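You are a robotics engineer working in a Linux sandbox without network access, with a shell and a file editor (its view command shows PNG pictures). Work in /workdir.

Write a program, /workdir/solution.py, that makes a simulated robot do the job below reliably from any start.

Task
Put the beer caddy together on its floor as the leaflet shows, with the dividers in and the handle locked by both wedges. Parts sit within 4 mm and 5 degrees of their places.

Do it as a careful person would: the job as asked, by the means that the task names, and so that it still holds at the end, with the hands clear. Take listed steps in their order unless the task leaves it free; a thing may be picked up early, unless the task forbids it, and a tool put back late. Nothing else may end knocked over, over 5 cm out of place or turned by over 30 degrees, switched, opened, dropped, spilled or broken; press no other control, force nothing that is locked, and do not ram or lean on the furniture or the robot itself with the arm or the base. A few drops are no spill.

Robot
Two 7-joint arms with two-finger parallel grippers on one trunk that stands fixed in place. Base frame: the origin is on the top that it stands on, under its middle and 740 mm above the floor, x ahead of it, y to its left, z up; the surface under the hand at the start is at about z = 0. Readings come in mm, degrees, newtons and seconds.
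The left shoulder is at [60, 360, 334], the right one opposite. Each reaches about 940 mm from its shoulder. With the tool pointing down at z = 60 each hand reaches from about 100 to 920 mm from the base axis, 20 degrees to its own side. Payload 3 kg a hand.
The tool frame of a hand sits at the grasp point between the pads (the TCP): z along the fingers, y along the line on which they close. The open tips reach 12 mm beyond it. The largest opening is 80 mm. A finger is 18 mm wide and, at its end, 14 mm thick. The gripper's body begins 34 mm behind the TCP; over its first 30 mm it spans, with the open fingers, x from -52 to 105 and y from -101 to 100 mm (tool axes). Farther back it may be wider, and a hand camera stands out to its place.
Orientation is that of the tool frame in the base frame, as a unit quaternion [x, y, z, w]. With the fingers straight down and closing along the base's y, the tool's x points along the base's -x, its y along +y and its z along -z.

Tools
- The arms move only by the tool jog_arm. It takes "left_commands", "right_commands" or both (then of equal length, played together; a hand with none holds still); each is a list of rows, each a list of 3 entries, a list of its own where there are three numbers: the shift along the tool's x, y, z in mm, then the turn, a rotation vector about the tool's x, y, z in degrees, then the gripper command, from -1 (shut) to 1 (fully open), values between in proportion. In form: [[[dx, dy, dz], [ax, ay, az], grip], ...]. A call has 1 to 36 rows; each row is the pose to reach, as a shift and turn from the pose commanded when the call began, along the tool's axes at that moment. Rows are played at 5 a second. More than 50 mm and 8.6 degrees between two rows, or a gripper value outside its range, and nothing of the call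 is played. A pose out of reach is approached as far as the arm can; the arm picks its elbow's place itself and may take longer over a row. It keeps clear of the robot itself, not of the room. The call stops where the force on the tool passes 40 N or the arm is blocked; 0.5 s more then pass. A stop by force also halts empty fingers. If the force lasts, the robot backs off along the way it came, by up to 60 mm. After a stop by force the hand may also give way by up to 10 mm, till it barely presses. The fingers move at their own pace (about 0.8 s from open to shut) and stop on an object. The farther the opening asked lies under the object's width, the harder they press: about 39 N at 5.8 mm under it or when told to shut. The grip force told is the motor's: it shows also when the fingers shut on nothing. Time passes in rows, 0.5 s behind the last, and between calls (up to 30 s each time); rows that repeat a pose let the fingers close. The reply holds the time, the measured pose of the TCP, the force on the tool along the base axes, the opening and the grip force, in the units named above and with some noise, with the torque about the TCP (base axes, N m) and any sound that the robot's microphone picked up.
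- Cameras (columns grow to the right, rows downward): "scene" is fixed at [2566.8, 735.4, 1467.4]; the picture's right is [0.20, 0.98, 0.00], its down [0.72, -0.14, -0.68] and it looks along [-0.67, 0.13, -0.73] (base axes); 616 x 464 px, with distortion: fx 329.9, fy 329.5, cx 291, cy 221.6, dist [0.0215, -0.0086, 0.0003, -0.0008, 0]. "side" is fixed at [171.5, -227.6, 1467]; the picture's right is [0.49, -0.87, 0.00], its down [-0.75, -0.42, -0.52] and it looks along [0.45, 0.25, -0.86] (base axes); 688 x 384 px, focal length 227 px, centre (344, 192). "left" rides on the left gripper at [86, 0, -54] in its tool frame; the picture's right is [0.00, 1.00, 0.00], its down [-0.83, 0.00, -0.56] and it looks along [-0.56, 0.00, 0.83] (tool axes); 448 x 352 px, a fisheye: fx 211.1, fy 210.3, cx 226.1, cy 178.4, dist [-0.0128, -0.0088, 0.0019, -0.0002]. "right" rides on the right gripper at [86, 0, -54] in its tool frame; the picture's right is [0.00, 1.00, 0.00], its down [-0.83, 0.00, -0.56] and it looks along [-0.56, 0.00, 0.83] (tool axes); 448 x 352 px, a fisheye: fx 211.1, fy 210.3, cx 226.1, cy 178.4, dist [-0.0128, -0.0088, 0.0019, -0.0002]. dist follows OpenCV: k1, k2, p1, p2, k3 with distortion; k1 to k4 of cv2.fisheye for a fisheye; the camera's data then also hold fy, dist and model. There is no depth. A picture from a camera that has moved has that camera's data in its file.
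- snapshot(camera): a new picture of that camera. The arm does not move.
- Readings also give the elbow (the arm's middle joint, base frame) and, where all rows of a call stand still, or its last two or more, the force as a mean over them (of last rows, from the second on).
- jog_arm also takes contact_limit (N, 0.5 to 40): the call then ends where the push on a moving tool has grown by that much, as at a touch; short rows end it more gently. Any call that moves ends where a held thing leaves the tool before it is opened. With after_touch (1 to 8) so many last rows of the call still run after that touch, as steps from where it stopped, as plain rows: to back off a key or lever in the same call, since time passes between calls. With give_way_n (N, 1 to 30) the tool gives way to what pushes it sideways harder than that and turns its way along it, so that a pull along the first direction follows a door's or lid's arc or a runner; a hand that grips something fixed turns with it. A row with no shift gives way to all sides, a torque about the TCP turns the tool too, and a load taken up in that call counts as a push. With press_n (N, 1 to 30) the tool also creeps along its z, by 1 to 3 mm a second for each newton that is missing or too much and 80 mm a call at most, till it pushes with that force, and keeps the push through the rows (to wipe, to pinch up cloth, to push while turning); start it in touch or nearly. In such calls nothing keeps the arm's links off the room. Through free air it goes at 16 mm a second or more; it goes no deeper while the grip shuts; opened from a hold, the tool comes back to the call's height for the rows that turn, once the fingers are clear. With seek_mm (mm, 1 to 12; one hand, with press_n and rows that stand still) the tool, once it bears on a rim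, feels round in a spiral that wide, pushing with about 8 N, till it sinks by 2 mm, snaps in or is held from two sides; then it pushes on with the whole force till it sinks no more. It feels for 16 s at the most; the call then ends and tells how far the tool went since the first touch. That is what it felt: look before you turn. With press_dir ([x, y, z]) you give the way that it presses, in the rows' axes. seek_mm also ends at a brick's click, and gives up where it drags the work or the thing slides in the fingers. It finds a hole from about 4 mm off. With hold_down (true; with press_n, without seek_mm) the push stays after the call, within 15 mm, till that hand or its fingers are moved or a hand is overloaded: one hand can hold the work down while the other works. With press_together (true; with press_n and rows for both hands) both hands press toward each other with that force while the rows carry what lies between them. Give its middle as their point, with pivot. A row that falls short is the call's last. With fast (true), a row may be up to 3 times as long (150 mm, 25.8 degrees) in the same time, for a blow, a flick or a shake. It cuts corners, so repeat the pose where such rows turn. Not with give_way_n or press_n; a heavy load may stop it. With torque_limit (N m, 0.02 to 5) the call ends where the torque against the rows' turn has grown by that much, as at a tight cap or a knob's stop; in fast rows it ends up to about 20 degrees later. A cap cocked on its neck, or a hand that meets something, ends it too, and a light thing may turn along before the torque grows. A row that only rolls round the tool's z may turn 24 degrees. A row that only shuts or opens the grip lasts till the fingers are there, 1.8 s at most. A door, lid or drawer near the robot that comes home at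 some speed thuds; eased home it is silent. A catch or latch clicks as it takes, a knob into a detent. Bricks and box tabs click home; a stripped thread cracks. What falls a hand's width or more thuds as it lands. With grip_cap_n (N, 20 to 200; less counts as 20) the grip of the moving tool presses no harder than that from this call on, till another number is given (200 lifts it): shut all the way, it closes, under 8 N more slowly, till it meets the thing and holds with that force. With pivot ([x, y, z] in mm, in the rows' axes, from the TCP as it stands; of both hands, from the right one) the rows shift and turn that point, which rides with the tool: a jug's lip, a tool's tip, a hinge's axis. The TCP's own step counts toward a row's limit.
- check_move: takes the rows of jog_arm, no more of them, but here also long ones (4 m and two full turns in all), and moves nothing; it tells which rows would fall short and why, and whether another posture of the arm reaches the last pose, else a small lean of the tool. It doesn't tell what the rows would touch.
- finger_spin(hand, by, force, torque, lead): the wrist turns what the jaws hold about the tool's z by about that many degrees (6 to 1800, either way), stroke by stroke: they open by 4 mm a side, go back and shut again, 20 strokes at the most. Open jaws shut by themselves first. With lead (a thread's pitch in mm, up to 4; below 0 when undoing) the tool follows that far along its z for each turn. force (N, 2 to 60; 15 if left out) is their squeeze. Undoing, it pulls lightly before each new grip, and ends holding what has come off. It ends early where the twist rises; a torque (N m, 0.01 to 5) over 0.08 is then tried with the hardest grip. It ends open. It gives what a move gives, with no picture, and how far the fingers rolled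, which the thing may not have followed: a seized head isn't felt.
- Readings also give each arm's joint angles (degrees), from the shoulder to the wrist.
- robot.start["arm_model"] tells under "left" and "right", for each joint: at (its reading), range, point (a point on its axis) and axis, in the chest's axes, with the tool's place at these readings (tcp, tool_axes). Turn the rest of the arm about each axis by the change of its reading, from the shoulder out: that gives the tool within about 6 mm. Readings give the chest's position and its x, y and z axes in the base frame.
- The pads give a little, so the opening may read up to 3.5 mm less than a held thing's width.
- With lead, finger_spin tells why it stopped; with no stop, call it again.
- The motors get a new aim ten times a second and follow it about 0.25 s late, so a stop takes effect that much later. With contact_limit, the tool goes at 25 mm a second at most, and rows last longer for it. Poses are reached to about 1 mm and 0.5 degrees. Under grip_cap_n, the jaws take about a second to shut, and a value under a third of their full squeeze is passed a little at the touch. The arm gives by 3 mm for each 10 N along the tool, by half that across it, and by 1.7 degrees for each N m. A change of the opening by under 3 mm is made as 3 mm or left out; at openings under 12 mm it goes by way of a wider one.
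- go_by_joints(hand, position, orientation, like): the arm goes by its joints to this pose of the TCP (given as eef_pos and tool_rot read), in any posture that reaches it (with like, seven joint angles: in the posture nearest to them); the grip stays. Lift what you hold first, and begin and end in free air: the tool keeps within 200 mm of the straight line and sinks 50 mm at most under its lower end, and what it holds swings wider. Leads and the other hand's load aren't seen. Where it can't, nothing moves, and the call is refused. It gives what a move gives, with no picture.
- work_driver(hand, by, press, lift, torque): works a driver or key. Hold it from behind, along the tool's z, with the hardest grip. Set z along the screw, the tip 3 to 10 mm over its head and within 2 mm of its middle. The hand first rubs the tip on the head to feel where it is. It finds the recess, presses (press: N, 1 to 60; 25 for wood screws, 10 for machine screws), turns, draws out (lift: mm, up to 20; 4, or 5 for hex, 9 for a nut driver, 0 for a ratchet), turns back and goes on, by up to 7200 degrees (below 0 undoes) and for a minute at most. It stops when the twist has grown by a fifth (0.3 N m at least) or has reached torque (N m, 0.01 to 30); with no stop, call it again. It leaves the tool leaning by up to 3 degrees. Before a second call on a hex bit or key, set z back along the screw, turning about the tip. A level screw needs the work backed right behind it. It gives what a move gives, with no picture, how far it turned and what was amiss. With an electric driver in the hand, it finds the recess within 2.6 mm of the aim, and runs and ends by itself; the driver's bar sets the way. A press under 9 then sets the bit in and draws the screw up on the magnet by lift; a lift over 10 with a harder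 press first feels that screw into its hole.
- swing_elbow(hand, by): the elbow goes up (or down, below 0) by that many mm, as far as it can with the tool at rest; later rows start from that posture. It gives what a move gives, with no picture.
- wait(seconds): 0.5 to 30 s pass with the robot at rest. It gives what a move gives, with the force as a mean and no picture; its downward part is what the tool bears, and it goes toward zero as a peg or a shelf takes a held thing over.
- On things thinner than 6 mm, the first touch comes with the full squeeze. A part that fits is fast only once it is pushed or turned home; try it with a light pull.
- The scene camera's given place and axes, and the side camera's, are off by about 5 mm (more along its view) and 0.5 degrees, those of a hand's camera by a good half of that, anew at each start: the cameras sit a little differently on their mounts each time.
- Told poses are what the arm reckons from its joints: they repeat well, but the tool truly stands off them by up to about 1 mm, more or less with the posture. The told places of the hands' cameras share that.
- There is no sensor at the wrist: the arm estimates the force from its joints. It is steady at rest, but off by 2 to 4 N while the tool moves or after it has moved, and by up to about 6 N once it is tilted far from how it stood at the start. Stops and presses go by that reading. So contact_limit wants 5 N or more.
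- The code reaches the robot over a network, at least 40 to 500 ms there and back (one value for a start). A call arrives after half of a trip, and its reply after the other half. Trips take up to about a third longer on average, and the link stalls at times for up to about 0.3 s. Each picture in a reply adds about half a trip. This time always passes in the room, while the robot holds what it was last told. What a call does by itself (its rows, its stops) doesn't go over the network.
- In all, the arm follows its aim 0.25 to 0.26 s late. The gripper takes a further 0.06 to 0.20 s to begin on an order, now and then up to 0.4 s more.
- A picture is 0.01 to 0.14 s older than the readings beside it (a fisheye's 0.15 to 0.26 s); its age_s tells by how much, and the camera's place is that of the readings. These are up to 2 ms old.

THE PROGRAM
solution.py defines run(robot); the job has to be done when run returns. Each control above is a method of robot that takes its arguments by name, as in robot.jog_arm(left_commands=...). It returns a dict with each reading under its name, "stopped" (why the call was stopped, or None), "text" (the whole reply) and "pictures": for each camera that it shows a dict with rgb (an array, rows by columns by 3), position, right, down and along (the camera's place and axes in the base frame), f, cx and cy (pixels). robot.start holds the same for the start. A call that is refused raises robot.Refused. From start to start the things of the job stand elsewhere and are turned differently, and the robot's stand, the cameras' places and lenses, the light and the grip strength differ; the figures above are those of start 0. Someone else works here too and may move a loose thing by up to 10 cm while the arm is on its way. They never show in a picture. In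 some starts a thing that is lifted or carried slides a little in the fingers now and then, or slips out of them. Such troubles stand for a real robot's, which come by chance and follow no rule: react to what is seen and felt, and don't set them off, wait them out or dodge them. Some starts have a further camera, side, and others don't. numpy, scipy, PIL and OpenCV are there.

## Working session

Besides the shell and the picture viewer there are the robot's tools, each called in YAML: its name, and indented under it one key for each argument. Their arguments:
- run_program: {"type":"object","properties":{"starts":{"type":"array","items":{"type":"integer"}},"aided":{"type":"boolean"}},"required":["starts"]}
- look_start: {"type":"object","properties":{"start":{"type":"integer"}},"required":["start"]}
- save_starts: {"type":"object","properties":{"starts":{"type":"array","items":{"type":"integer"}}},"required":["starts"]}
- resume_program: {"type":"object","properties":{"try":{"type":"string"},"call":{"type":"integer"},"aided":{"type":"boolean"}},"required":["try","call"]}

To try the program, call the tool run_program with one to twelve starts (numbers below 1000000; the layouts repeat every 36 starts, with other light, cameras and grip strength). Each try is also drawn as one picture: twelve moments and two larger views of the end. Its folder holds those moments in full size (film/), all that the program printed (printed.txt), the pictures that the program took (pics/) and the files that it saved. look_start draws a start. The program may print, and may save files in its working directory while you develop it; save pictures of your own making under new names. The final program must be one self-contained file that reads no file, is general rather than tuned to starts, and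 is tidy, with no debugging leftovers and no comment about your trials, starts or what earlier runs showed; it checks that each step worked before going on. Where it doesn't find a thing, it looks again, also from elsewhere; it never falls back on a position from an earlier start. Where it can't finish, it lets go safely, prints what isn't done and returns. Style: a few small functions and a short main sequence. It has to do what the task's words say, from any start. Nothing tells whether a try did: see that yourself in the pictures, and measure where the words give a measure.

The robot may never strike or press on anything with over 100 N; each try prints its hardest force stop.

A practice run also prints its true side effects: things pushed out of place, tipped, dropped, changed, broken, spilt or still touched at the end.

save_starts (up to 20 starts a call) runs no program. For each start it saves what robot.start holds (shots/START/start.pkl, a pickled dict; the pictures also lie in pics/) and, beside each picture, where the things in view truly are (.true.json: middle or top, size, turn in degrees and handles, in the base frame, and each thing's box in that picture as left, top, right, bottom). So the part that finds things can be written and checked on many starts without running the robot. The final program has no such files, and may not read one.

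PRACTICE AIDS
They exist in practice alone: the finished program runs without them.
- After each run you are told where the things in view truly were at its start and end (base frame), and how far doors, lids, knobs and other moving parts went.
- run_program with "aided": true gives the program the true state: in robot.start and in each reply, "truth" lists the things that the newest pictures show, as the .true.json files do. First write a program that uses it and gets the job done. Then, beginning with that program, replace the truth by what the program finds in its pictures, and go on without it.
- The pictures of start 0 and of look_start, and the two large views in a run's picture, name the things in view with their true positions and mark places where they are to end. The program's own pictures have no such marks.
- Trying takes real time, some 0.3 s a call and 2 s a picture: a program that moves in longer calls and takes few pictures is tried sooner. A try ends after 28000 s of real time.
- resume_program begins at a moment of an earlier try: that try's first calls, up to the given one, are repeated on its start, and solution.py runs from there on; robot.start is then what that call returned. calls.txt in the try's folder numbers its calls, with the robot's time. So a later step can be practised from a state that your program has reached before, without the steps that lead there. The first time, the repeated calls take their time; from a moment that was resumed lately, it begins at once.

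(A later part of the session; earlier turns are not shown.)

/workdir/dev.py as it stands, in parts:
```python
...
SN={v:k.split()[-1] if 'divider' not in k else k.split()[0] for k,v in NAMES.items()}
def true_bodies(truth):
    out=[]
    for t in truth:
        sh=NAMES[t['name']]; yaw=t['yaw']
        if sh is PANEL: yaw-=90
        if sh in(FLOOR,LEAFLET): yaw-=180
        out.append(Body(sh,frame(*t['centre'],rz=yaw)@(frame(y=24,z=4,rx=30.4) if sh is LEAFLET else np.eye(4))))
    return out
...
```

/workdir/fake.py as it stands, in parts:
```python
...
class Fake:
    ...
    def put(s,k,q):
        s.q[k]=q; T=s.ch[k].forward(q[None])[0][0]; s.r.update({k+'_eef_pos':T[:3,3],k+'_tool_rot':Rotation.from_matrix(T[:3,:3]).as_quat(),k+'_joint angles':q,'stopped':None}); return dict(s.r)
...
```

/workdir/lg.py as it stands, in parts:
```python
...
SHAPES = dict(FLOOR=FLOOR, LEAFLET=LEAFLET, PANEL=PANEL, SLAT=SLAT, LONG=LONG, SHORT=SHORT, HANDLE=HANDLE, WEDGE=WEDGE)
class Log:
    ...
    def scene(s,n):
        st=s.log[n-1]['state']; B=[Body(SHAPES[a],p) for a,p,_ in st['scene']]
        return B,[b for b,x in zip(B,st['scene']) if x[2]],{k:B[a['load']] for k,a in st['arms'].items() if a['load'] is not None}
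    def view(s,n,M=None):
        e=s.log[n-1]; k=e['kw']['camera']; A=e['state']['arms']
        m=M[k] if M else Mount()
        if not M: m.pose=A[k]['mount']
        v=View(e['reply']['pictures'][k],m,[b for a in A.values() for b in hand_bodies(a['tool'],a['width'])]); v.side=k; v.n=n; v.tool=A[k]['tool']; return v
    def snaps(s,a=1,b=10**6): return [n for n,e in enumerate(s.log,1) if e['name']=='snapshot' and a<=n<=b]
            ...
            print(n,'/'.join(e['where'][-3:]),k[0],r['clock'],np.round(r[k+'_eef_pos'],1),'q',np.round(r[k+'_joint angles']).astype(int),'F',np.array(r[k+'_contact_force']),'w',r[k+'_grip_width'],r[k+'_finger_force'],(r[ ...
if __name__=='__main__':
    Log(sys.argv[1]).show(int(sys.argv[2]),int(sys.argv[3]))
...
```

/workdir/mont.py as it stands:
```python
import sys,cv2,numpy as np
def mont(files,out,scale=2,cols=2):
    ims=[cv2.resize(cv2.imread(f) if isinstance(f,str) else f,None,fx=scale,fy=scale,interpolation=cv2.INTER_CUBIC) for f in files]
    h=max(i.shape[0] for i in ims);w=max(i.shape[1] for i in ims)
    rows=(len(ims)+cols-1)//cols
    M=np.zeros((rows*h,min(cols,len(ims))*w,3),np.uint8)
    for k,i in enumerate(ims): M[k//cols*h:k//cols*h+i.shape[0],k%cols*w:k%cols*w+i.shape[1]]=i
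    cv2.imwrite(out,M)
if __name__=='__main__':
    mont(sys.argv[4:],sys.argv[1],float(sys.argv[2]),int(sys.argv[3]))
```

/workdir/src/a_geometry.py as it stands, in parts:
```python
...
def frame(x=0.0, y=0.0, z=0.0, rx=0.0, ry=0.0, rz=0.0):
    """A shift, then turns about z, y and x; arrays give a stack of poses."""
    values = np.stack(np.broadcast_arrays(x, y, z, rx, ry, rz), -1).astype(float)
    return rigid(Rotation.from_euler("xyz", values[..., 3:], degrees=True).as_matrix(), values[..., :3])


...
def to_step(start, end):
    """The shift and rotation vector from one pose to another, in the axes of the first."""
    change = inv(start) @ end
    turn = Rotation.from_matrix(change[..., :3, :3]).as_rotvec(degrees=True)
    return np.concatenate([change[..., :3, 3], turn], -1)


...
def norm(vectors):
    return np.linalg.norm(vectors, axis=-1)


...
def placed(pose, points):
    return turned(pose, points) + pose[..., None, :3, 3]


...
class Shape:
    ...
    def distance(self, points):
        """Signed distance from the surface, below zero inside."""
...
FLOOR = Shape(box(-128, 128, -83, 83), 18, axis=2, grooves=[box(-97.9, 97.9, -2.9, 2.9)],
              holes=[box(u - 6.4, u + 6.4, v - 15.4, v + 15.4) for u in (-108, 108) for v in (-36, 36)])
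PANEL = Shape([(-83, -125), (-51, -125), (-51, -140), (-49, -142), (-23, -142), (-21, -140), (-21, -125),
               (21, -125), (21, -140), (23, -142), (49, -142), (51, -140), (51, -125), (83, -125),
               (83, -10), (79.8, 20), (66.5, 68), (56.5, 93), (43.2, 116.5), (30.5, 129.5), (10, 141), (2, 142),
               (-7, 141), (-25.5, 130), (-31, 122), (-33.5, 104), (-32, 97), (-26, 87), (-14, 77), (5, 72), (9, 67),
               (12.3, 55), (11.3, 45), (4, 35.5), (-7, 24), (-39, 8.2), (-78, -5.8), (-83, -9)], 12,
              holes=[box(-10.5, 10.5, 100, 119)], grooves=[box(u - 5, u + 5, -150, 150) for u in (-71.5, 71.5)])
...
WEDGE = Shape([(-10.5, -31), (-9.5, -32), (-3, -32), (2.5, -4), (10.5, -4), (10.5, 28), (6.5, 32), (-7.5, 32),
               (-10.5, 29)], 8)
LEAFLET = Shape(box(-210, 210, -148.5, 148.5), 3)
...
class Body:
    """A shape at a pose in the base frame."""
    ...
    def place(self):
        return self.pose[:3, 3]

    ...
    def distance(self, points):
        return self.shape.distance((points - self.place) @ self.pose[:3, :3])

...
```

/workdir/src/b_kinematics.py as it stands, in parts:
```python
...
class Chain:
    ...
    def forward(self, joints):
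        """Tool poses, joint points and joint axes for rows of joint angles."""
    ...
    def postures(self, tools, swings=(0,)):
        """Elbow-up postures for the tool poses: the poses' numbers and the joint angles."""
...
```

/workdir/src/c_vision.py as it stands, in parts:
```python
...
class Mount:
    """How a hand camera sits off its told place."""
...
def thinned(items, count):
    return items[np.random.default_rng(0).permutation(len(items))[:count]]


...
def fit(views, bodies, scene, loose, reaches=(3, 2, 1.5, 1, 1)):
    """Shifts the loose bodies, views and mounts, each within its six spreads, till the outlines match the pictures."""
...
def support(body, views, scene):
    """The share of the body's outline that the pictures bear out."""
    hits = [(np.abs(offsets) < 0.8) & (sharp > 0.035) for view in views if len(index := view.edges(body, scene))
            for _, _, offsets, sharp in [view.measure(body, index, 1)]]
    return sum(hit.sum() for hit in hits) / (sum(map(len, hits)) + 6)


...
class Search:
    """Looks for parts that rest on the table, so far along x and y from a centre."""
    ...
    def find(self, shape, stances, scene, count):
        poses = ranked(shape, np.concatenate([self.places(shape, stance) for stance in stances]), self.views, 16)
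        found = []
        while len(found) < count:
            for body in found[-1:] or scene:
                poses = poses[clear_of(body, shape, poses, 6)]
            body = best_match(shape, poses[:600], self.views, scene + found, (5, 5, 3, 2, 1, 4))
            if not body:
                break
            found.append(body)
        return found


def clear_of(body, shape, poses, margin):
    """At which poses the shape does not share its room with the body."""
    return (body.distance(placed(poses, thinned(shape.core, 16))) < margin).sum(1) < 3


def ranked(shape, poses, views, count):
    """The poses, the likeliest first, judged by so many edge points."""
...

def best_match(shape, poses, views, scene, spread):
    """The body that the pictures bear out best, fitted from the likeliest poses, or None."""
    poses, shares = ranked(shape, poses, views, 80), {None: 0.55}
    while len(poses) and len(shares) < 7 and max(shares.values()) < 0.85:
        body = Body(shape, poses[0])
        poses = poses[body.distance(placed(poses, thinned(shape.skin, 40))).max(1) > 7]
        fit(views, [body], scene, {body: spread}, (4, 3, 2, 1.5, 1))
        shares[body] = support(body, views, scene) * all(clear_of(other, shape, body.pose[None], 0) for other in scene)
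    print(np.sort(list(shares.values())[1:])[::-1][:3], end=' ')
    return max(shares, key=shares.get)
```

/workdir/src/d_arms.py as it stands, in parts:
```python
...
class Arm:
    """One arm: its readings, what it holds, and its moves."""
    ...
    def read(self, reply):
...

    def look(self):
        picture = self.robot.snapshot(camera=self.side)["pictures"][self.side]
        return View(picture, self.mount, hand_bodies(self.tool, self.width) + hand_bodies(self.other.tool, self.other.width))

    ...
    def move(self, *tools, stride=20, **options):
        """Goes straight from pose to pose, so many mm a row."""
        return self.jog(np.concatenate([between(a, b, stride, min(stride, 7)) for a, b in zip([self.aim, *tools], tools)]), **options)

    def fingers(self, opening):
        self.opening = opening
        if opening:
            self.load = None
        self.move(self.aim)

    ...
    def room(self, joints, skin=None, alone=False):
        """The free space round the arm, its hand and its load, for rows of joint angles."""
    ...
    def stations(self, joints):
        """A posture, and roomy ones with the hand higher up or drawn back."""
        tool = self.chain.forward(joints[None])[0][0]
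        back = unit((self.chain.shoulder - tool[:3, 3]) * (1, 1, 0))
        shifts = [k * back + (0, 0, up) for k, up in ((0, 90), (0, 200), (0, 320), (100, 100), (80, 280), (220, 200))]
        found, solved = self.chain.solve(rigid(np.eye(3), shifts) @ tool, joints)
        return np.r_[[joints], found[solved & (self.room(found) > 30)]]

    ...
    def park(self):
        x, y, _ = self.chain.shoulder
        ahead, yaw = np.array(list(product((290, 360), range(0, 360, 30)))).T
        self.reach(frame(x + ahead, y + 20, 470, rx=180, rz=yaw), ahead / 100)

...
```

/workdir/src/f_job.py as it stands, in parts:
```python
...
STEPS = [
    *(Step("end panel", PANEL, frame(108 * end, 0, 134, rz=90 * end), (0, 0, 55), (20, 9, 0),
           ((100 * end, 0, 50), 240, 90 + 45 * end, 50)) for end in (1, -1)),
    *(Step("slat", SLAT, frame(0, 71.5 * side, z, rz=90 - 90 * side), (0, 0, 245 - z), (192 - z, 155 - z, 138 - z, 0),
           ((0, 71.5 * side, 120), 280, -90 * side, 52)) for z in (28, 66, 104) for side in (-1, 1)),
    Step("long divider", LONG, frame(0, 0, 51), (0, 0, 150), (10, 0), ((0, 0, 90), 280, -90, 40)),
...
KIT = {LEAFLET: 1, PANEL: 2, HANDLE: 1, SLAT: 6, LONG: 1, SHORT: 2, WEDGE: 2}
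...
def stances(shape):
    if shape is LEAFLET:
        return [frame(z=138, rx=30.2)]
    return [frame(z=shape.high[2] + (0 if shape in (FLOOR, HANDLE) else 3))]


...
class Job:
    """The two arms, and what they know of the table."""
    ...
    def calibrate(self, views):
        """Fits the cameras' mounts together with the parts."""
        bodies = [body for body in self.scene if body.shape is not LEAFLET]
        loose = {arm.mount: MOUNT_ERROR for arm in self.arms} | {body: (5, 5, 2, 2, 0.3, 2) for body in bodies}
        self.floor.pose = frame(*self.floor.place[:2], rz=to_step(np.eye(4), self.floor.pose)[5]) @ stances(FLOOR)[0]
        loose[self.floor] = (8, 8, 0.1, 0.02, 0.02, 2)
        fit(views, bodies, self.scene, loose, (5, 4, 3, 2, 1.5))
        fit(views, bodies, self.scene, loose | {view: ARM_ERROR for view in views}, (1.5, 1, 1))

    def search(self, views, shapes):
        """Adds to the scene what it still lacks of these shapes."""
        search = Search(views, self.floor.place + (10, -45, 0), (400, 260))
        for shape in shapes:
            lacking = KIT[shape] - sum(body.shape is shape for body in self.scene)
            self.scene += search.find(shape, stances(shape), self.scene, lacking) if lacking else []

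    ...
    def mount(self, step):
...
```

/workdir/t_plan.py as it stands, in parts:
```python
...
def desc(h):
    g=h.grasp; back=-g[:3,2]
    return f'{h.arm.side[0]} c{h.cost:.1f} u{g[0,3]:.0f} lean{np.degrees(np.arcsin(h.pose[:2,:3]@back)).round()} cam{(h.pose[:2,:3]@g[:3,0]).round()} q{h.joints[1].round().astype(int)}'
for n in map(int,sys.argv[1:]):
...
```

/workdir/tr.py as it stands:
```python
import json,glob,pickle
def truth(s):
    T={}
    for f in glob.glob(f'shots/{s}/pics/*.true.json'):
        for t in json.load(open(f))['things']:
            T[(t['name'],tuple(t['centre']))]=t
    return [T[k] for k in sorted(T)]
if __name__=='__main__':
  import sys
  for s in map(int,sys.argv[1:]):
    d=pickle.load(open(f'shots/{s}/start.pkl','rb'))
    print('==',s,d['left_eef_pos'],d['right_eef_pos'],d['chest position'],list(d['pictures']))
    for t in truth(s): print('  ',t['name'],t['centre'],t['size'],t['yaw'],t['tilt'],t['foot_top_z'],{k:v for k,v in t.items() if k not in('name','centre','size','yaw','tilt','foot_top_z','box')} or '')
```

run_program:
  starts: [6,18,28]

```text
start 6: the program ran to its end; ended at 81 s after 61 calls; force stops 0; side effects: none; picture: runs/011_start6/film.png
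truly, at the start (base frame, mm): end panel middle [850.0, -300.0, 145.0], turned 90.0 degrees; side slat middle [820.0, -110.0, 23.0], turned -90.0 degrees; side slat middle [782.0, -110.0, 23.0], turned -90.0 degrees; side slat middle [744.0, -110.0, 23.0], turned -90.0 degrees; short divider middle [875.0, -130.0, 49.0], turned -90.0 degrees; walnut wedge middle [730.0, -285.0, 36.0], turned 0.0 degrees; end panel middle [270.0, -300.0, 145.0], turned 90.0 degrees; side slat middle [376.0, -110.0, 23.0], turned -90.0 degrees; side slat middle [338.0, -110.0, 23.0], turned -90.0 degrees; side slat middle [300.0, -110.0, 23.0], turned -90.0 degrees; short divider middle [921.0, -130.0, 49.0], turned -90.0 degrees; walnut wedge middle [390.0, -285.0, 36.0], turned -180.0 degrees; long divider middle [225.0, -120.0, 52.0], turned -90.0 degrees; handle bar middle [569.0, -6.0, 9.0], turned -170.0 degrees; caddy leaflet middle [531.0, -448.0, 133.0], turned 180.0 degrees; caddy floor middle [560.0, -165.0, 9.0], turned 180.0 degrees
truly, at the end (base frame, mm): end panel middle [850.0, -300.0, 145.0], turned 90.0 degrees; side slat middle [820.0, -110.0, 23.0], turned -90.0 degrees; side slat middle [782.0, -110.0, 23.0], turned -90.0 degrees; side slat middle [744.0, -110.0, 23.0], turned -90.0 degrees; short divider middle [875.0, -130.0, 49.0], turned -90.0 degrees; walnut wedge middle [730.0, -285.0, 36.0], turned 0.0 degrees; end panel middle [270.0, -300.0, 145.0], turned 90.0 degrees; side slat middle [376.0, -110.0, 23.0], turned -90.0 degrees; side slat middle [338.0, -110.0, 23.0], turned -90.0 degrees; side slat middle [300.0, -110.0, 23.0], turned -90.0 degrees; short divider middle [921.0, -130.0, 49.0], turned -90.0 degrees; walnut wedge middle [390.0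, -285.0, 36.0], turned -180.0 degrees; long divider middle [225.0, -120.0, 52.0], turned -90.0 degrees; handle bar middle [569.0, -6.0, 9.0], turned -170.0 degrees; caddy leaflet middle [531.0, -448.0, 133.0], turned 180.0 degrees
[1.0] [1.0] [0.8 0.8 0.8] [0.8 0.8 0.8] [1.0] [0.9] [0.9] [0.9] [0.9] [0.9] [0.9] [0.8 0.8 0.8] [0.9] [0.9] [0.7 0.6 0.5] [0.7 0.6 0.5] 
FOUND [('FLOOR', 560.5, -165.1, 9.0), ('LEAFLET', 532.4, -428.6, 137.2), ('PANEL', 850.6, -299.9, 145.7), ('PANEL', 270.5, -300.4, 145.5), ('HANDLE', 569.7, -6.4, 8.9), ('SLAT', 375.9, -110.4, 22.6), ('SLAT', 744.3, -110.3, 23.4), ('SLAT', 338.1, -110.6, 22.7), ('SLAT', 782.4, -110.2, 23.5), ('SLAT', 300.0, -110.9, 22.7), ('SLAT', 820.0, -110.3, 23.8), ('LONG', 225.2, -120.7, 51.2), ('SHORT', 875.1, -130.1, 50.7), ('SHORT', 921.3, -130.3, 44.0), ('WEDGE', 929.2, -189.7, 36.9), ('WEDGE', 730.3, -284.9, 35.6)]
cpu 29 cores 2

start 18: the program ran to its end; ended at 89 s after 62 calls; force stops 0; side effects: none; picture: runs/011_start18/film.png
truly, at the start (base frame, mm): end panel middle [850.0, -400.0, 145.0], turned 90.0 degrees; side slat middle [820.0, -210.0, 23.0], turned -90.0 degrees; side slat middle [782.0, -210.0, 23.0], turned -90.0 degrees; side slat middle [744.0, -210.0, 23.0], turned -90.0 degrees; short divider middle [875.0, -230.0, 49.0], turned -90.0 degrees; walnut wedge middle [730.0, -385.0, 36.0], turned 0.0 degrees; end panel middle [270.0, -400.0, 145.0], turned 90.0 degrees; side slat middle [376.0, -210.0, 23.0], turned -90.0 degrees; side slat middle [338.0, -210.0, 23.0], turned -90.0 degrees; side slat middle [271.0, -195.0, 19.0], turned -86.0 degrees; short divider middle [921.0, -230.0, 49.0], turned -90.0 degrees; walnut wedge middle [390.0, -385.0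, 36.0], turned -180.0 degrees; long divider middle [225.0, -220.0, 52.0], turned -90.0 degrees; handle bar middle [553.0, -117.0, 9.0], turned 165.0 degrees; caddy floor middle [560.0, -265.0, 9.0], turned 180.0 degrees
truly, at the end (base frame, mm): end panel middle [850.0, -400.0, 145.0], turned 90.0 degrees; side slat middle [820.0, -210.0, 23.0], turned -90.0 degrees; side slat middle [782.0, -210.0, 23.0], turned -90.0 degrees; side slat middle [744.0, -210.0, 23.0], turned -90.0 degrees; short divider middle [875.0, -230.0, 49.0], turned -90.0 degrees; walnut wedge middle [730.0, -385.0, 36.0], turned 0.0 degrees; end panel middle [270.0, -400.0, 145.0], turned 90.0 degrees; side slat middle [376.0, -210.0, 23.0], turned -90.0 degrees; side slat middle [338.0, -210.0, 23.0], turned -90.0 degrees; side slat middle [271.0, -195.0, 19.0], turned -86.0 degrees; short divider middle [921.0, -230.0, 49.0], turned -90.0 degrees; walnut wedge middle [390.0, -385.0, 36.0], turned -180.0 degrees; long divider middle [225.0, -220.0, 52.0], turned -90.0 degrees; handle bar middle [553.0, -117.0, 9.0], turned 165.0 degrees
[0.7 0.7 0.7] [1.0] [0.8 0.8 0.8] [0.8 0.8 0.8] [1.0] [1.0 0.8] [0.9 0.8] [0.9 0.8 0.8] [0.8 0.8 0.8] [0.8 0.8 0.8] [0.9] [0.8 0.8 0.7] [0.9] [0.9] [0.7 0.6 0.5] [0.7 0.7 0.6] 
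FOUND [('FLOOR', 560.4, -264.7, 9.0), ('LEAFLET', 597.7, -512.2, 137.9), ('PANEL', 270.3, -398.9, 145.8), ('PANEL', 850.2, -400.1, 145.9), ('HANDLE', 552.9, -117.0, 8.7), ('SLAT', 376.7, -209.6, 22.9), ('SLAT', 820.9, -210.1, 23.3), ('SLAT', 338.8, -209.7, 22.9), ('SLAT', 777.0, -209.6, 26.2), ('SLAT', 742.9, -210.0, 23.6), ('SLAT', 271.7, -194.6, 18.9), ('LONG', 225.2, -219.2, 53.4), ('SHORT', 876.5, -230.4, 48.9), ('SHORT', 922.0, -230.6, 49.2), ('WEDGE', 884.7, -295.9, 41.8), ('WEDGE', 730.2, -384.8, 36.0)]
cpu 34 cores 2

start 28: the program ran to its end; ended at 113 s after 61 calls; force stops 0; side effects: none; picture: runs/011_start28/film.png
truly, at the start (base frame, mm): end panel middle [850.0, -350.0, 145.0], turned 90.0 degrees; side slat middle [820.0, -160.0, 23.0], turned -90.0 degrees; side slat middle [782.0, -160.0, 23.0], turned -90.0 degrees; side slat middle [744.0, -160.0, 23.0], turned -90.0 degrees; short divider middle [875.0, -180.0, 49.0], turned -90.0 degrees; walnut wedge middle [730.0, -335.0, 36.0], turned 0.0 degrees; end panel middle [270.0, -350.0, 145.0], turned 90.0 degrees; side slat middle [376.0, -160.0, 23.0], turned -90.0 degrees; side slat middle [338.0, -160.0, 23.0], turned -90.0 degrees; side slat middle [300.0, -160.0, 23.0], turned -90.0 degrees; short divider middle [921.0, -180.0, 49.0], turned -90.0 degrees; walnut wedge middle [390.0, -335.0, 36.0], turned -180.0 degrees; long divider middle [225.0, -170.0, 52.0], turned -90.0 degrees; handle bar middle [560.0, -61.0, 9.0], turned 161.0 degrees; caddy leaflet middle [581.0, -478.0, 133.0], turned 177.0 degrees; caddy floor middle [560.0, -215.0, 9.0], turned 180.0 degrees
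truly, at the end (base frame, mm): end panel middle [850.0, -350.0, 145.0], turned 90.0 degrees; side slat middle [820.0, -160.0, 23.0], turned -90.0 degrees; side slat middle [782.0, -160.0, 23.0], turned -90.0 degrees; side slat middle [744.0, -160.0, 23.0], turned -90.0 degrees; short divider middle [875.0, -180.0, 49.0], turned -90.0 degrees; walnut wedge middle [730.0, -335.0, 36.0], turned 0.0 degrees; end panel middle [270.0, -350.0, 145.0], turned 90.0 degrees; side slat middle [376.0, -160.0, 23.0], turned -90.0 degrees; side slat middle [338.0, -160.0, 23.0], turned -90.0 degrees; side slat middle [300.0, -160.0, 23.0], turned -90.0 degrees; short divider middle [921.0, -180.0, 49.0], turned -90.0 degrees; walnut wedge middle [390.0, -335.0, 36.0], turned -180.0 degrees; long divider middle [225.0, -170.0, 52.0], turned -90.0 degrees; handle bar middle [560.0, -61.0, 9.0], turned 161.0 degrees
[0.7 0.7 0.7] [1.0] [0.8 0.8 0.8] [0.8 0.8 0.8] [1.0] [1.0 0.8] [0.9 0.8] [0.9 0.8] [0.9 0.8 0.8] [0.9 0.8 0.8] [0.8 0.8 0.8] [0.7 0.7 0.7] [0.9] [0.9] [0.7 0.3 0.2] [0.8 0.7 0.6] 
FOUND [('FLOOR', 560.4, -215.8, 9.0), ('LEAFLET', 582.1, -459.7, 137.9), ('PANEL', 850.2, -350.7, 146.1), ('PANEL', 270.5, -350.3, 146.1), ('HANDLE', 560.4, -61.7, 8.7), ('SLAT', 376.4, -160.8, 22.9), ('SLAT', 338.5, -160.8, 23.0), ('SLAT', 781.3, -161.1, 23.5), ('SLAT', 820.5, -161.1, 23.2), ('SLAT', 300.4, -161.0, 23.0), ('SLAT', 743.2, -161.1, 23.4), ('LONG', 225.3, -170.5, 52.6), ('SHORT', 876.1, -181.2, 48.8), ('SHORT', 921.3, -181.3, 48.8), ('WEDGE', 884.5, -245.0, 36.8), ('WEDGE', 922.8, -236.2, 35.1)]
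cpu 44 cores 2
```

```bash
cd /workdir && cat > t_st.py <<'E'
from lg import *
for run in sys.argv[1:]:
    L=Log(run); S=L.snaps(); st=L.marks[0][1]; B=[Body(SHAPES[a],p) for a,p,_ in st['scene'] if a not in('WEDGE',)]
    M={k:Mount() for k in st['arms']}
    for k in M: M[k].pose=st['arms'][k]['mount']
    print(run)
    for a,b in zip(S[::2],S[1::2]):
        va,vb=L.view(a,M),L.view(b,M)
        g=[np.uint8(np.sqrt(v.image.mean(2))*255) for v in(va,vb)]
        p=cv2.goodFeaturesToTrack(g[0],100,.02,8,mask=np.uint8(~va.covered)); q,ok,_=cv2.calcOpticalFlowPyrLK(g[0],g[1],p,None)
        fit([vb],[x for x in B if x.shape is not LEAFLET],B,{vb:[1,1,1,.2,.2,.2]})
        print(' ',va.side,'flow',np.median((q-p)[:,0],0),'told change',to_step(va.told,vb.told),'slack',to_step(vb.told,vb.pose))
E
python t_st.py 011_start6 011_start28
```

```text
011_start6
  left flow [ 0.05 -0.  ] told change [ 0.   -0.08 -0.06 -0.02 -0.01 -0.  ] slack [-0.33  0.16 -0.4   0.08  0.03  0.01]
  right flow [ 0.   -0.02] told change [ 0.  0.  0.  0. -0. -0.] slack [ 0.36  0.39  0.58  0.05  0.06 -0.02]
  left flow [-0.23 -0.74] told change [-0.16 -0.09 -0.07 -0.04  0.07 -0.11] slack [ 0.31  0.27  0.12  0.03 -0.08 -0.01]
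  left flow [0.16 0.27] told change [ 0.21  0.05  0.04  0.03 -0.04 -0.07] slack [ 0.75  0.22  0.42 -0.07 -0.06 -0.02]
  left flow [-0.69  0.58] told change [-0.31  0.08 -0.07  0.    0.08 -0.06] slack [-0.07  0.29 -0.33  0.    0.12  0.05]
  right flow [-0.32  0.45] told change [-0.14 -0.06  0.09 -0.01  0.02 -0.06] slack [-0.28  0.24  0.22 -0.05  0.   -0.03]
  right flow [ 0.17 -0.04] told change [ 0.2  -0.26 -0.04 -0.01 -0.04  0.08] slack [-0.01 -0.15 -0.02 -0.01  0.09  0.01]
  right flow [-0.28  0.17] told change [-0.48  0.08  0.17  0.02  0.06 -0.08] slack [-0.03  0.44 -0.54  0.07 -0.06  0.02]
  left flow [ 0.08 -0.03] told change [-0.31 -0.18 -0.34 -0.03  0.04  0.02] slack [-0.23 -0.58 -0.29 -0.01  0.07  0.01]
  left flow [ 0.38 -0.55] told change [ 0.1   0.14 -0.04 -0.   -0.05  0.09] slack [-0.1  -0.02  0.28  0.01 -0.02 -0.  ]
  left flow [ 1.2  -0.41] told change [-0.1  -0.44  0.2   0.    0.1   0.09] slack [-0.48 -0.12  0.13 -0.01 -0.05 -0.04]
  right flow [ 0.3  -0.46] told change [ 0.2   0.01 -0.22 -0.02 -0.07  0.06] slack [ 0.23 -0.04  0.17 -0.01 -0.02  0.05]
  right flow [-0.25 -0.08] told change [-0.1  -0.   -0.   -0.01  0.03 -0.05] slack [ 0.13 -0.46 -0.17 -0.03 -0.05 -0.03]
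  right flow [-0.33  0.19] told change [-0.1  -0.01  0.22 -0.01  0.01 -0.09] slack [-0.52 -0.31 -0.1  -0.01 -0.   -0.  ]
011_start28
  left flow [ 0.03 -0.03] told change [-0.  0. -0. -0. -0. -0.] slack [ 0.3  -0.52 -0.6  -0.    0.15  0.11]
  right flow [0.01 0.01] told change [-0.  0.  0. -0. -0. -0.] slack [ 0.07  0.46 -0.18 -0.08  0.03 -0.09]
  left flow [-0.16 -0.08] told change [-0.08 -0.05 -0.03 -0.01  0.02 -0.02] slack [-0.15  0.23 -0.66  0.08  0.08 -0.05]
  left flow [-0.01  0.08] told change [ 0.   -0.    0.    0.01  0.    0.  ] slack [ 1.25  0.44 -0.09  0.08 -0.12  0.  ]
  left flow [0.07 0.11] told change [-0.21  0.1  -0.06 -0.    0.03 -0.02] slack [-0.36  0.28  0.27 -0.08  0.01 -0.09]
  right flow [-0.1   0.08] told change [-0.    0.    0.   -0.01  0.01 -0.02] slack [ 0.1  -0.18  0.17  0.1   0.14  0.07]
  right flow [-0.12  0.12] told change [ 0.03 -0.13  0.04 -0.01  0.    0.03] slack [ 0.14  0.24 -0.37 -0.04 -0.07 -0.03]
  right flow [-0.02 -0.05] told change [-0.09  0.04  0.03  0.    0.   -0.01] slack [ 0.15  0.41 -0.45 -0.05  0.05  0.01]
  left flow [0.12 0.06] told change [-0.06 -0.01 -0.24 -0.01  0.01  0.01] slack [ 0.15 -0.16  0.47 -0.07 -0.06 -0.04]
  left flow [0.07 0.05] told change [ 0.   -0.    0.    0.   -0.01  0.03] slack [-0.34  0.39  0.64  0.06 -0.11 -0.01]
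  left flow [ 0.14 -0.03] told change [ 0.09 -0.03 -0.02 -0.01 -0.02  0.02] slack [-1.1  -0.3  -0.25 -0.02  0.08  0.06]
  right flow [ 0.07 -0.03] told change [ 0.1  -0.04 -0.14  0.   -0.02  0.02] slack [-0.37  0.16  0.35  0.17 -0.12  0.01]
  right flow [-0.06 -0.  ] told change [-0.1  -0.09 -0.05  0.    0.01 -0.02] slack [ 0.08 -0.23  0.24 -0.09 -0.12 -0.05]
  right flow [0.01 0.01] told change [-0.   -0.05  0.09 -0.01  0.01 -0.02] slack [-0.   -0.69  0.06  0.    0.06  0.09]
```

```bash
cd /workdir && python - <<'E'
s=open('src/c_vision.py').read()
s=s.replace("poses = poses[clear_of(body, shape, poses, 6)]","poses = poses[clear_of(body, shape, poses, 24 if shape is WEDGE else 8)]")
a=s.index('def best_match')
s=s[:a]+'''def best_match(shape, poses, views, scene, spread):
    """The body that the pictures bear out best, fitted from the likeliest poses and their neighbours, or None."""
    def attempt(pose, reaches):
        body = Body(shape, pose)
        fit(views, [body], scene, {body: spread}, reaches)
        shares[body] = support(body, views, scene) * all(clear_of(other, shape, body.pose[None], 0) for other in scene)

    poses, shares = ranked(shape, poses, views, 80), {None: 0.5}
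    while len(poses) and len(shares) < 6 and max(shares.values()) < 0.8:
        attempt(poses[0], (3, 2, 1.5, 1))
        poses = poses[Body(shape, poses[0]).distance(placed(poses, thinned(shape.skin, 40))).max(1) > 7]
    if body := max(shares, key=shares.get):
        for change in frame(0, [4, -4, 0, 0, 0], [0, 0, 4, -4, 0], rz=[0, 0, 0, 0, 180]):
            attempt(body.pose @ change, (1.5, 1, 1))
    print(np.sort(list(shares.values())[1:])[::-1][:3].round(2).tolist(), end=' ')
    return max(shares, key=shares.get)
'''
open('src/c_vision.py','w').write(s)
s=open('src/d_arms.py').read()
s=s.replace('''    def look(self):
''','''    def look(self):
        self.robot.wait(seconds=0.5)
''')
open('src/d_arms.py','w').write(s)
E
cat > t_search.py <<'E'
from lg import *
from fake import Fake
from tr import truth
import fake
def err(b,B):
    t=min((x for x in B if x.shape is b.shape),key=lambda x:norm(x.place-b.place),default=b); e=to_step(t.pose,b.pose)
    if abs(e[5])>90 and b.shape not in(PANEL,WEDGE,LEAFLET): e=to_step(t.pose,b.pose@frame(rz=180))
    return f'{SN[b.shape]}({norm(e[:3]):.1f} {norm(e[3:]):.1f})'+('!!!' if norm(e[:3])>(12 if b.shape is LEAFLET else 2.5) or norm(e[3:])>8 else '')
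def redo(run,every=1):
    L=Log(run); n=int(run.split('start')[1])%36; B=true_bodies(truth(n)); J=Job(Fake(n)); M={a.side:a.mount for a in J.arms}; t0=time.time()
    V=[L.view(k,M) for k in L.snaps()[every-1::every][:14]]
    J.floor=Search(V[:2],(550,-50),(330,450)).find(FLOOR,stances(FLOOR),[],1)[0]; J.floor.pose=J.floor.pose@frame(rz=0 if J.floor.pose[0,0]>0 else 180); J.scene.append(J.floor)
    J.calibrate(V[:8]); J.search(V[:8],(LEAFLET,PANEL)); J.calibrate(V); J.search(V,KIT); J.calibrate(V)
    print('\n',run,f'{time.time()-t0:.0f}s',len(J.scene),*[err(b,B) for b in J.scene]); return J,V,B
if __name__=='__main__':
    for run in sys.argv[1:]: redo(run,2 if run<'012' else 1)
E
(python t_search.py 011_start6 011_start18 > tmp/a.txt &  python t_search.py 011_start28 > tmp/b.txt; wait); cat tmp/a.txt tmp/b.txt
```

```text
[0.95, 0.95, 0.95] [0.96, 0.96, 0.96] [0.77, 0.77, 0.77] [0.77, 0.76, 0.76] [0.98, 0.98, 0.98] [0.95, 0.95, 0.95] [0.93, 0.93, 0.93] [0.95, 0.95, 0.95] [0.92, 0.92, 0.92] [0.93, 0.93, 0.93] [0.91, 0.91, 0.91] [0.78, 0.78, 0.78] [0.94, 0.94, 0.94] [0.92, 0.92, 0.92] [0.76, 0.76, 0.75] [0.72, 0.72, 0.71] 
 011_start6 30s 16 floor(0.5 0.0) leaflet(4.8 0.8) panel(1.0 0.3) panel(0.8 0.1) bar(0.8 0.9) slat(0.6 2.1) slat(0.6 1.3) slat(0.7 1.6) slat(0.7 1.7) slat(1.0 2.4) slat(0.9 1.2) long(1.1 0.3) short(1.7 1.0) short(5.1 1.7)!!! wedge(0.6 0.9) wedge(0.9 1.1)
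[0.67, 0.67, 0.66] [0.97, 0.97, 0.97] [0.84, 0.83, 0.83] [0.84, 0.84, 0.83] [0.98, 0.98, 0.98] [0.96, 0.96, 0.96] [0.88, 0.88, 0.88] [0.81, 0.81, 0.81] [0.93, 0.93, 0.93] [0.8, 0.8, 0.8] [0.92, 0.92, 0.92] [0.8, 0.8, 0.79] [0.92, 0.92, 0.92] [0.92, 0.92, 0.92] [0.72, 0.72, 0.72] [0.73, 0.69, 0.67] 
 011_start18 34s 16 floor(0.5 0.1) leaflet(0.0 0.0) panel(1.0 0.1) panel(1.4 0.3) bar(0.4 0.7) slat(0.8 1.1) slat(1.0 3.2) slat(6.8 27.0)!!! slat(0.9 0.9) slat(6.8 27.0)!!! slat(0.9 0.4) long(1.6 0.5) short(1.4 2.5) short(0.8 1.1) wedge(0.4 1.9) wedge(0.9 1.1)
[0.75, 0.75, 0.75] [0.98, 0.98, 0.98] [0.83, 0.83, 0.83] [0.79, 0.79, 0.79] [0.99, 0.99, 0.99] [0.96, 0.96, 0.96] [0.95, 0.95, 0.95] [0.92, 0.91, 0.91] [0.93, 0.92, 0.92] [0.93, 0.93, 0.93] [0.77, 0.76, 0.75] [0.72, 0.71, 0.71] [0.9, 0.9, 0.9] [0.92, 0.91, 0.91] [0.69, 0.68, 0.68] [0.67, 0.66, 0.66] 
 011_start28 45s 16 floor(0.9 0.1) leaflet(5.8 0.8) panel(1.3 0.2) panel(1.2 0.2) bar(0.9 0.7) slat(1.0 0.4) slat(0.9 0.6) slat(1.3 1.4) slat(1.2 2.8) slat(1.1 1.0) slat(9.0 34.5)!!! long(0.8 6.2) short(1.4 2.2) short(1.4 0.3) wedge(0.8 0.6) wedge(1.1 0.5)
```

```bash
cd /workdir && python - <<'E'
s=open('src/c_vision.py').read()
s=s.replace("scene + found, (5, 5, 3, 2, 1, 4))","scene + found, resting(shape))")
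s=s.replace('''def clear_of(''','''def resting(shape):
    """How far a thing on the table may be off a pose that is nearly right."""
    return (5, 5, 3, 2, 1, 4) if shape in (LEAFLET, PANEL) else (5, 5, 1, 0.05, 0.05, 4)


def clear_of(''')
open('src/c_vision.py','w').write(s)
s=open('src/f_job.py').read()
s=s.replace("{body: (5, 5, 2, 2, 0.3, 2) for body in bodies}","{body: resting(body.shape) for body in bodies}")
open('src/f_job.py','w').write(s)
E
(python t_search.py 011_start6 011_start18 > tmp/a.txt &  python t_search.py 011_start28 > tmp/b.txt; wait); cat tmp/a.txt tmp/b.txt | grep 011
```

```text
 011_start6 30s 16 floor(0.5 0.0) leaflet(4.8 0.8) panel(1.0 0.3) panel(0.8 0.1) bar(0.7 0.4) slat(0.6 0.0) slat(0.6 0.1) slat(0.8 0.0) slat(0.7 0.1) slat(1.1 0.1) slat(1.1 0.1) long(1.0 0.1) short(1.6 0.1) short(5.6 0.2)!!! wedge(0.5 0.8) wedge(1.0 1.0)
 011_start18 31s 16 floor(0.5 0.1) leaflet(0.0 0.0) panel(1.0 0.1) panel(1.4 0.3) bar(0.3 0.1) slat(0.6 0.1) slat(0.6 0.1) slat(0.6 0.1) slat(0.7 0.1) slat(0.3 0.1) slat(0.9 0.2) long(1.6 0.0) short(1.1 0.1) short(0.3 0.2) wedge(0.1 1.6) wedge(1.1 1.0)
 011_start28 45s 16 floor(0.8 0.1) leaflet(5.8 0.8) panel(1.3 0.1) panel(1.3 0.2) bar(0.8 0.3) slat(1.0 0.1) slat(1.0 0.1) slat(1.2 0.1) slat(1.2 0.1) slat(1.2 0.1) slat(1.0 0.0) long(0.9 0.3) short(1.0 0.1) short(1.4 0.3) wedge(1.0 0.1) wedge(0.7 0.2)
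```

```bash
cd /workdir && cat > t_fake.py <<'E'
from fake import *
import dev,traceback
def desc(h):
    g=h.grasp; back=-g[:3,2]
    return f'{h.arm.side[0]} c{h.cost:.1f} u{g[0,3]:.0f} lean{np.degrees(np.arcsin(h.pose[:2,:3]@back)).round()} cam{(h.pose[:2,:3]@g[:3,0]).round()}'
dev.Arm.look=lambda s:None; dev.fit=lambda *a,**k:None; dev.support=lambda *a:1; dev.Job.measure=lambda *a,**k:None; dev.print=lambda *a,**k:None
_p,_i=Job.pick,Job.insert
def pick(s,h): print('   pick',h.part.place[:2],desc(h),end=' | '); return _p(s,h)
def ins(s,h,st): print('put',desc(h),end=' | '); return _i(s,h,st)
Job.pick,Job.insert=pick,ins
for n in map(int,sys.argv[1:]):
    R=Fake(n); J=Job(R); J.scene+=true_bodies(truth(n)); J.floor=[b for b in J.scene if b.shape is FLOOR][0]; J.built.append(J.floor)
    if not any(b.shape is LEAFLET for b in J.scene): J.scene.append(Body(LEAFLET,frame(598,J.floor.place[1]-247,138,rx=30.2)))
    print('=====',n)
    for a in J.arms: a.move(frame(z=max(450-a.aim[2,3],0))@a.aim,stride=40)
    J.right.park(); J.left.park()
    for k,st in enumerate(STEPS):
        t0=time.time(); print(k,st.name,end='')
        try: J.mount(st)
        except Trouble as e:
            print('\n   TROUBLE',e,[f.name for f in traceback.extract_tb(e.__traceback__)][2:])
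            p=next((a.load for a in J.arms if a.load),None) or next((b for b in J.scene if b.shape is st.shape and b not in J.built and len(J.built)<k+2),None)
            for a in J.arms: a.load=None; a.ahead=[]
            if p: p.pose=J.floor.pose@st.goal; J.built.append(p)
            for a in J.arms: a.read(R.put(a.side,a.chain.postures(frame(380,a.chain.shoulder[1],470,rx=180,rz=180)[None])[1][0])); a.aim=a.tool; a.fingers(80)
        print(f'{time.time()-t0:.0f}s robot {R.t:.0f}',flush=True)
E
(python t_fake.py 0 > tmp/a.txt 2>&1 &  python t_fake.py 18 > tmp/b.txt 2>&1; wait); cat tmp/a.txt tmp/b.txt
```

```text
===== 0
0 end panel   pick [ 850. -300.] r c0.7 u8 lean[-10.  -0.] cam[-1.  0.] | put r c0.3 u8 lean[ -0. -10.] cam[-0. -1.] | 2s robot 40
1 end panel   pick [ 270. -300.] l c0.5 u8 lean[-0. -0.] cam[-1.  0.] | 
   TROUBLE there is no clear way for the left arm ['pick', 'pick', 'travel']
0s robot 41
2 slat   pick [ 338. -110.] r c6.1 u-29 lean[0. 8.] cam[ 0. -1.] | put r c1.5 u-29 lean[ 8. -0.] cam[-1.  0.] | 10s robot 86
3 slat   pick [ 376. -110.] r c4.9 u-96 lean[0. 0.] cam[ 0. -1.] | put l c0.9 u-29 lean[0. 0.] cam[ 1. -0.] | 9s robot 148
4 slat   pick [ 300. -110.] l c6.8 u-96 lean[-0. 35.] cam[-0.  1.] | put r c0.9 u0 lean[16.  0.] cam[-1. -0.] | 9s robot 207
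5 slat   pick [ 819. -131.] r c6.8 u96 lean[  0. -25.] cam[ 0. -1.] | put l c0.9 u-0 lean[-16.  -0.] cam[ 1. -0.] | 6s robot 270
6 slat   pick [ 744. -110.] l c7.5 u-96 lean[-0.  8.] cam[-0.  1.] | put r c0.9 u0 lean[16.  0.] cam[-1. -0.] | 7s robot 327
7 slat   pick [ 782. -110.] l c5.0 u-96 lean[-0. 16.] cam[-0.  1.] | put r c1.2 u0 lean[8. 0.] cam[-1. -0.] | 
   TROUBLE the left arm cannot get there ['ins', 'insert', 'face', 'reach']
6s robot 360
8 long divider   pick [ 225. -120.] l c3.2 u18 lean[-0. -0.] cam[-0.  1.] | put l c2.4 u18 lean[-0.  0.] cam[-1.  0.] | 
   TROUBLE there is no clear way for the left arm ['ins', 'insert', 'travel']
3s robot 370
9 short divider   pick [ 875. -130.] r c10.5 u55 lean[ -5. -30.] cam[-0.  1.] | put r c3.5 u55 lean[ 0. 30.] cam[-0. -1.] | 7s robot 412
10 short divider   pick [ 921. -130.] r c20.7 u55 lean[-22. -30.] cam[ 0. -1.] | put r c3.6 u-55 lean[ -0. -30.] cam[-0. -1.] | 6s robot 453
11 handle   pick [582. -15.] r c10.0 u129 lean[-35.   5.] cam[ 1. -0.] | put l c2.4 u-129 lean[-0.  0.] cam[1. 0.] | 7s robot 522
12 wedge   pick [ 730. -285.] r c4.7 u0 lean[-0. -8.] cam[0. 1.] | put r c3.0 u-0 lean[0. 8.] cam[-0. -1.] | 3s robot 561
13 wedge   pick [ 390. -285.] r c4.7 u0 lean[-0. -8.] cam[0. 1.] | 
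   TROUBLE there is no clear way for the right arm ['pick', 'pick', 'travel']
5s robot 562
===== 18
0 end panel   pick [ 850. -400.] r c0.7 u8 lean[-10.  -0.] cam[-1.  0.] | put r c0.3 u8 lean[ -0. -10.] cam[-0. -1.] | 2s robot 40
1 end panel   pick [ 270. -400.] r c1.6 u8 lean[20. -0.] cam[-1.  0.] | put r c0.4 u8 lean[  0. -20.] cam[-0.  1.] | 1s robot 74
2 slat   pick [ 271. -195.] l c5.8 u-96 lean[-1. 16.] cam[-0.  1.] | 
   TROUBLE the right arm cannot get there ['hand_over', 'reach']
12s robot 88
3 slat   pick [ 338. -210.] l c5.3 u29 lean[-0. -0.] cam[-0.  1.] | put l c0.9 u-29 lean[ 0. -0.] cam[ 1. -0.] | 7s robot 132
4 slat   pick [ 376. -210.] l c4.6 u-96 lean[-0. -0.] cam[-0.  1.] | 
   TROUBLE the right arm cannot get there ['hand_over', 'reach']
6s robot 149
5 slat   pick [ 782. -210.] r c7.5 u-96 lean[0. 0.] cam[ 0. -1.] | 
   TROUBLE there is no clear way for the left arm ['hand_over', 'travel']
7s robot 166
6 slat   pick [ 744. -210.] l c5.3 u-96 lean[-0. 25.] cam[-0.  1.] | 
   TROUBLE the right arm cannot get there ['hand_over', 'reach']
7s robot 182
7 slat   pick [ 820. -210.] r c4.6 u-96 lean[ 0. -8.] cam[ 0. -1.] | put l c0.6 u-0 lean[-0.  0.] cam[-1.  0.] | 5s robot 240
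8 long divider   pick [ 225. -220.] l c3.7 u18 lean[-0. -0.] cam[-0.  1.] | put l c2.8 u-18 lean[ 0. -0.] cam[ 1. -0.] | 
   TROUBLE there is no clear way for the left arm ['ins', 'insert', 'travel']
2s robot 251
9 short divider   pick [ 875. -230.] r c9.4 u55 lean[ -6. -20.] cam[-0.  1.] | put r c3.6 u55 lean[ 0. 20.] cam[-0. -1.] | 8s robot 292
10 short divider
   TROUBLE no short divider can be gripped ['choose']
4s robot 294
11 handle   pick [ 553. -117.] l c6.0 u129 lean[0. 0.] cam[ 1. -0.] | put l c2.4 u-129 lean[ 0. -0.] cam[ 1. -0.] | 
   TROUBLE there is no clear way for the left arm ['ins', 'insert', 'travel']
1s robot 306
12 wedge   pick [ 390. -385.] r c4.8 u0 lean[-0.  0.] cam[0. 1.] | put r c3.0 u0 lean[0. 0.] cam[0. 1.] | 
   TROUBLE there is no clear way for the right arm ['ins', 'insert', 'travel']
1s robot 317
13 wedge
   TROUBLE no wedge can be gripped ['choose']
0s robot 319
```

```bash
cd /workdir && python - <<'E'
s=open('t_fake.py').read()
s=s.replace("Job.pick,Job.insert=pick,ins","""Job.pick,Job.insert=pick,ins
_t=Arm.travel
def trav(s,g):
    try: _t(s,g)
    except Trouble:
        Q=np.array([s.joints,g]); print('\\n   room',s.room(Q),'alone',s.room(Q,alone=True),'stations',len(s.stations(Q[0])),len(s.stations(g)),Q.round(),s.chain.forward(Q)[0][:,:3,3].round(),'other',s.other.tool[:3,3].round()); raise
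Arm.travel=trav""")
open('t_fake.py','w').write(s)
E
(python t_fake.py 0 > tmp/a.txt 2>&1 &  python t_fake.py 18 > tmp/b.txt 2>&1; wait); cat tmp/a.txt tmp/b.txt | grep -A3 room; python - <<'E'
from fake import *
R=Fake(0)
for k,c in R.ch.items(): print(k,c.low,c.high,c.shoulder)
E
```

```text
   room [ 50.   -12.57] alone [50.   48.37] stations 7 2 [[ -3. -49.  -1. 140.  -0.  89.  27.]
 [ 53.  29.  24.  81. -12.  73.  78.]] [[ 350.  380.  470.]
 [ 278. -300.  333.]] other [ 350. -340.  470.]

--
   room [50.   4.5] alone [50.   4.5] stations 6 4 [[ 67.  14.   5. 133.  -2.  34. -17.]
 [ 46.  39.  -1.  74.   0.  67.  45.]] [[ 225. -138.  140.]
 [ 578. -165.  248.]] other [ 380. -360.  470.]

--
   room [50.   33.52] alone [50.   33.52] stations 7 5 [[  1. -49.   2. 140.   2.  89. -88.]
 [ 13.  -8.  -1. 168.  23.  20.  81.]] [[ 350. -340.  470.]
 [ 390. -293.  121.]] other [350. 380. 470.]

--
   room [50.  42.4] alone [50.  42.4] stations 7 2 [[ 14.  18.   8.  98.  80.  89. -70.]
 [ 13.  79.  55.  39.  61. 111. -55.]] [[ 567.  -57.  453.]
 [ 551. -168.  408.]] other [ 570. -225.  500.]

--
   room [50.    4.49] alone [50.    4.49] stations 3 3 [[  65.   27.   10.  112.   -7.   42.  -11.]
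 [  43.   58.   21.   43.  -18.   81. -122.]] [[ 225. -238.  140.]
 [ 542. -265.  248.]] other [ 350. -340.  470.]

--
   room [ 16.53 -13.71] alone [16.53  6.71] stations 6 1 [[  50.   30.    0.  121.   -0.   29. -144.]
 [  70.   19.   14.  105.   -5.   57.  -94.]] [[ 428.  -84.   64.]
 [ 141. -265.  257.]] other [ 380. -360.  470.]

--
   room [17.38  8.27] alone [17.38  8.27] stations 4 7 [[ -5.  -7.   1. 169.   0.  18.  86.]
 [-18. -34.  29. 144.  17.  67.  89.]] [[ 390. -385.  112.]
 [ 435. -265.  351.]] other [380. 360. 470.]

left [-164.  -99. -164.   30. -164.  -33. -209.] [164.  99. 164. 174. 164. 179. 119.] [ 59.9 360.1 333.9]
right [-164.  -99. -164.   30. -164.  -33. -209.] [164.  99. 164. 174. 164. 179. 119.] [  59.9 -359.9  333.9]
```

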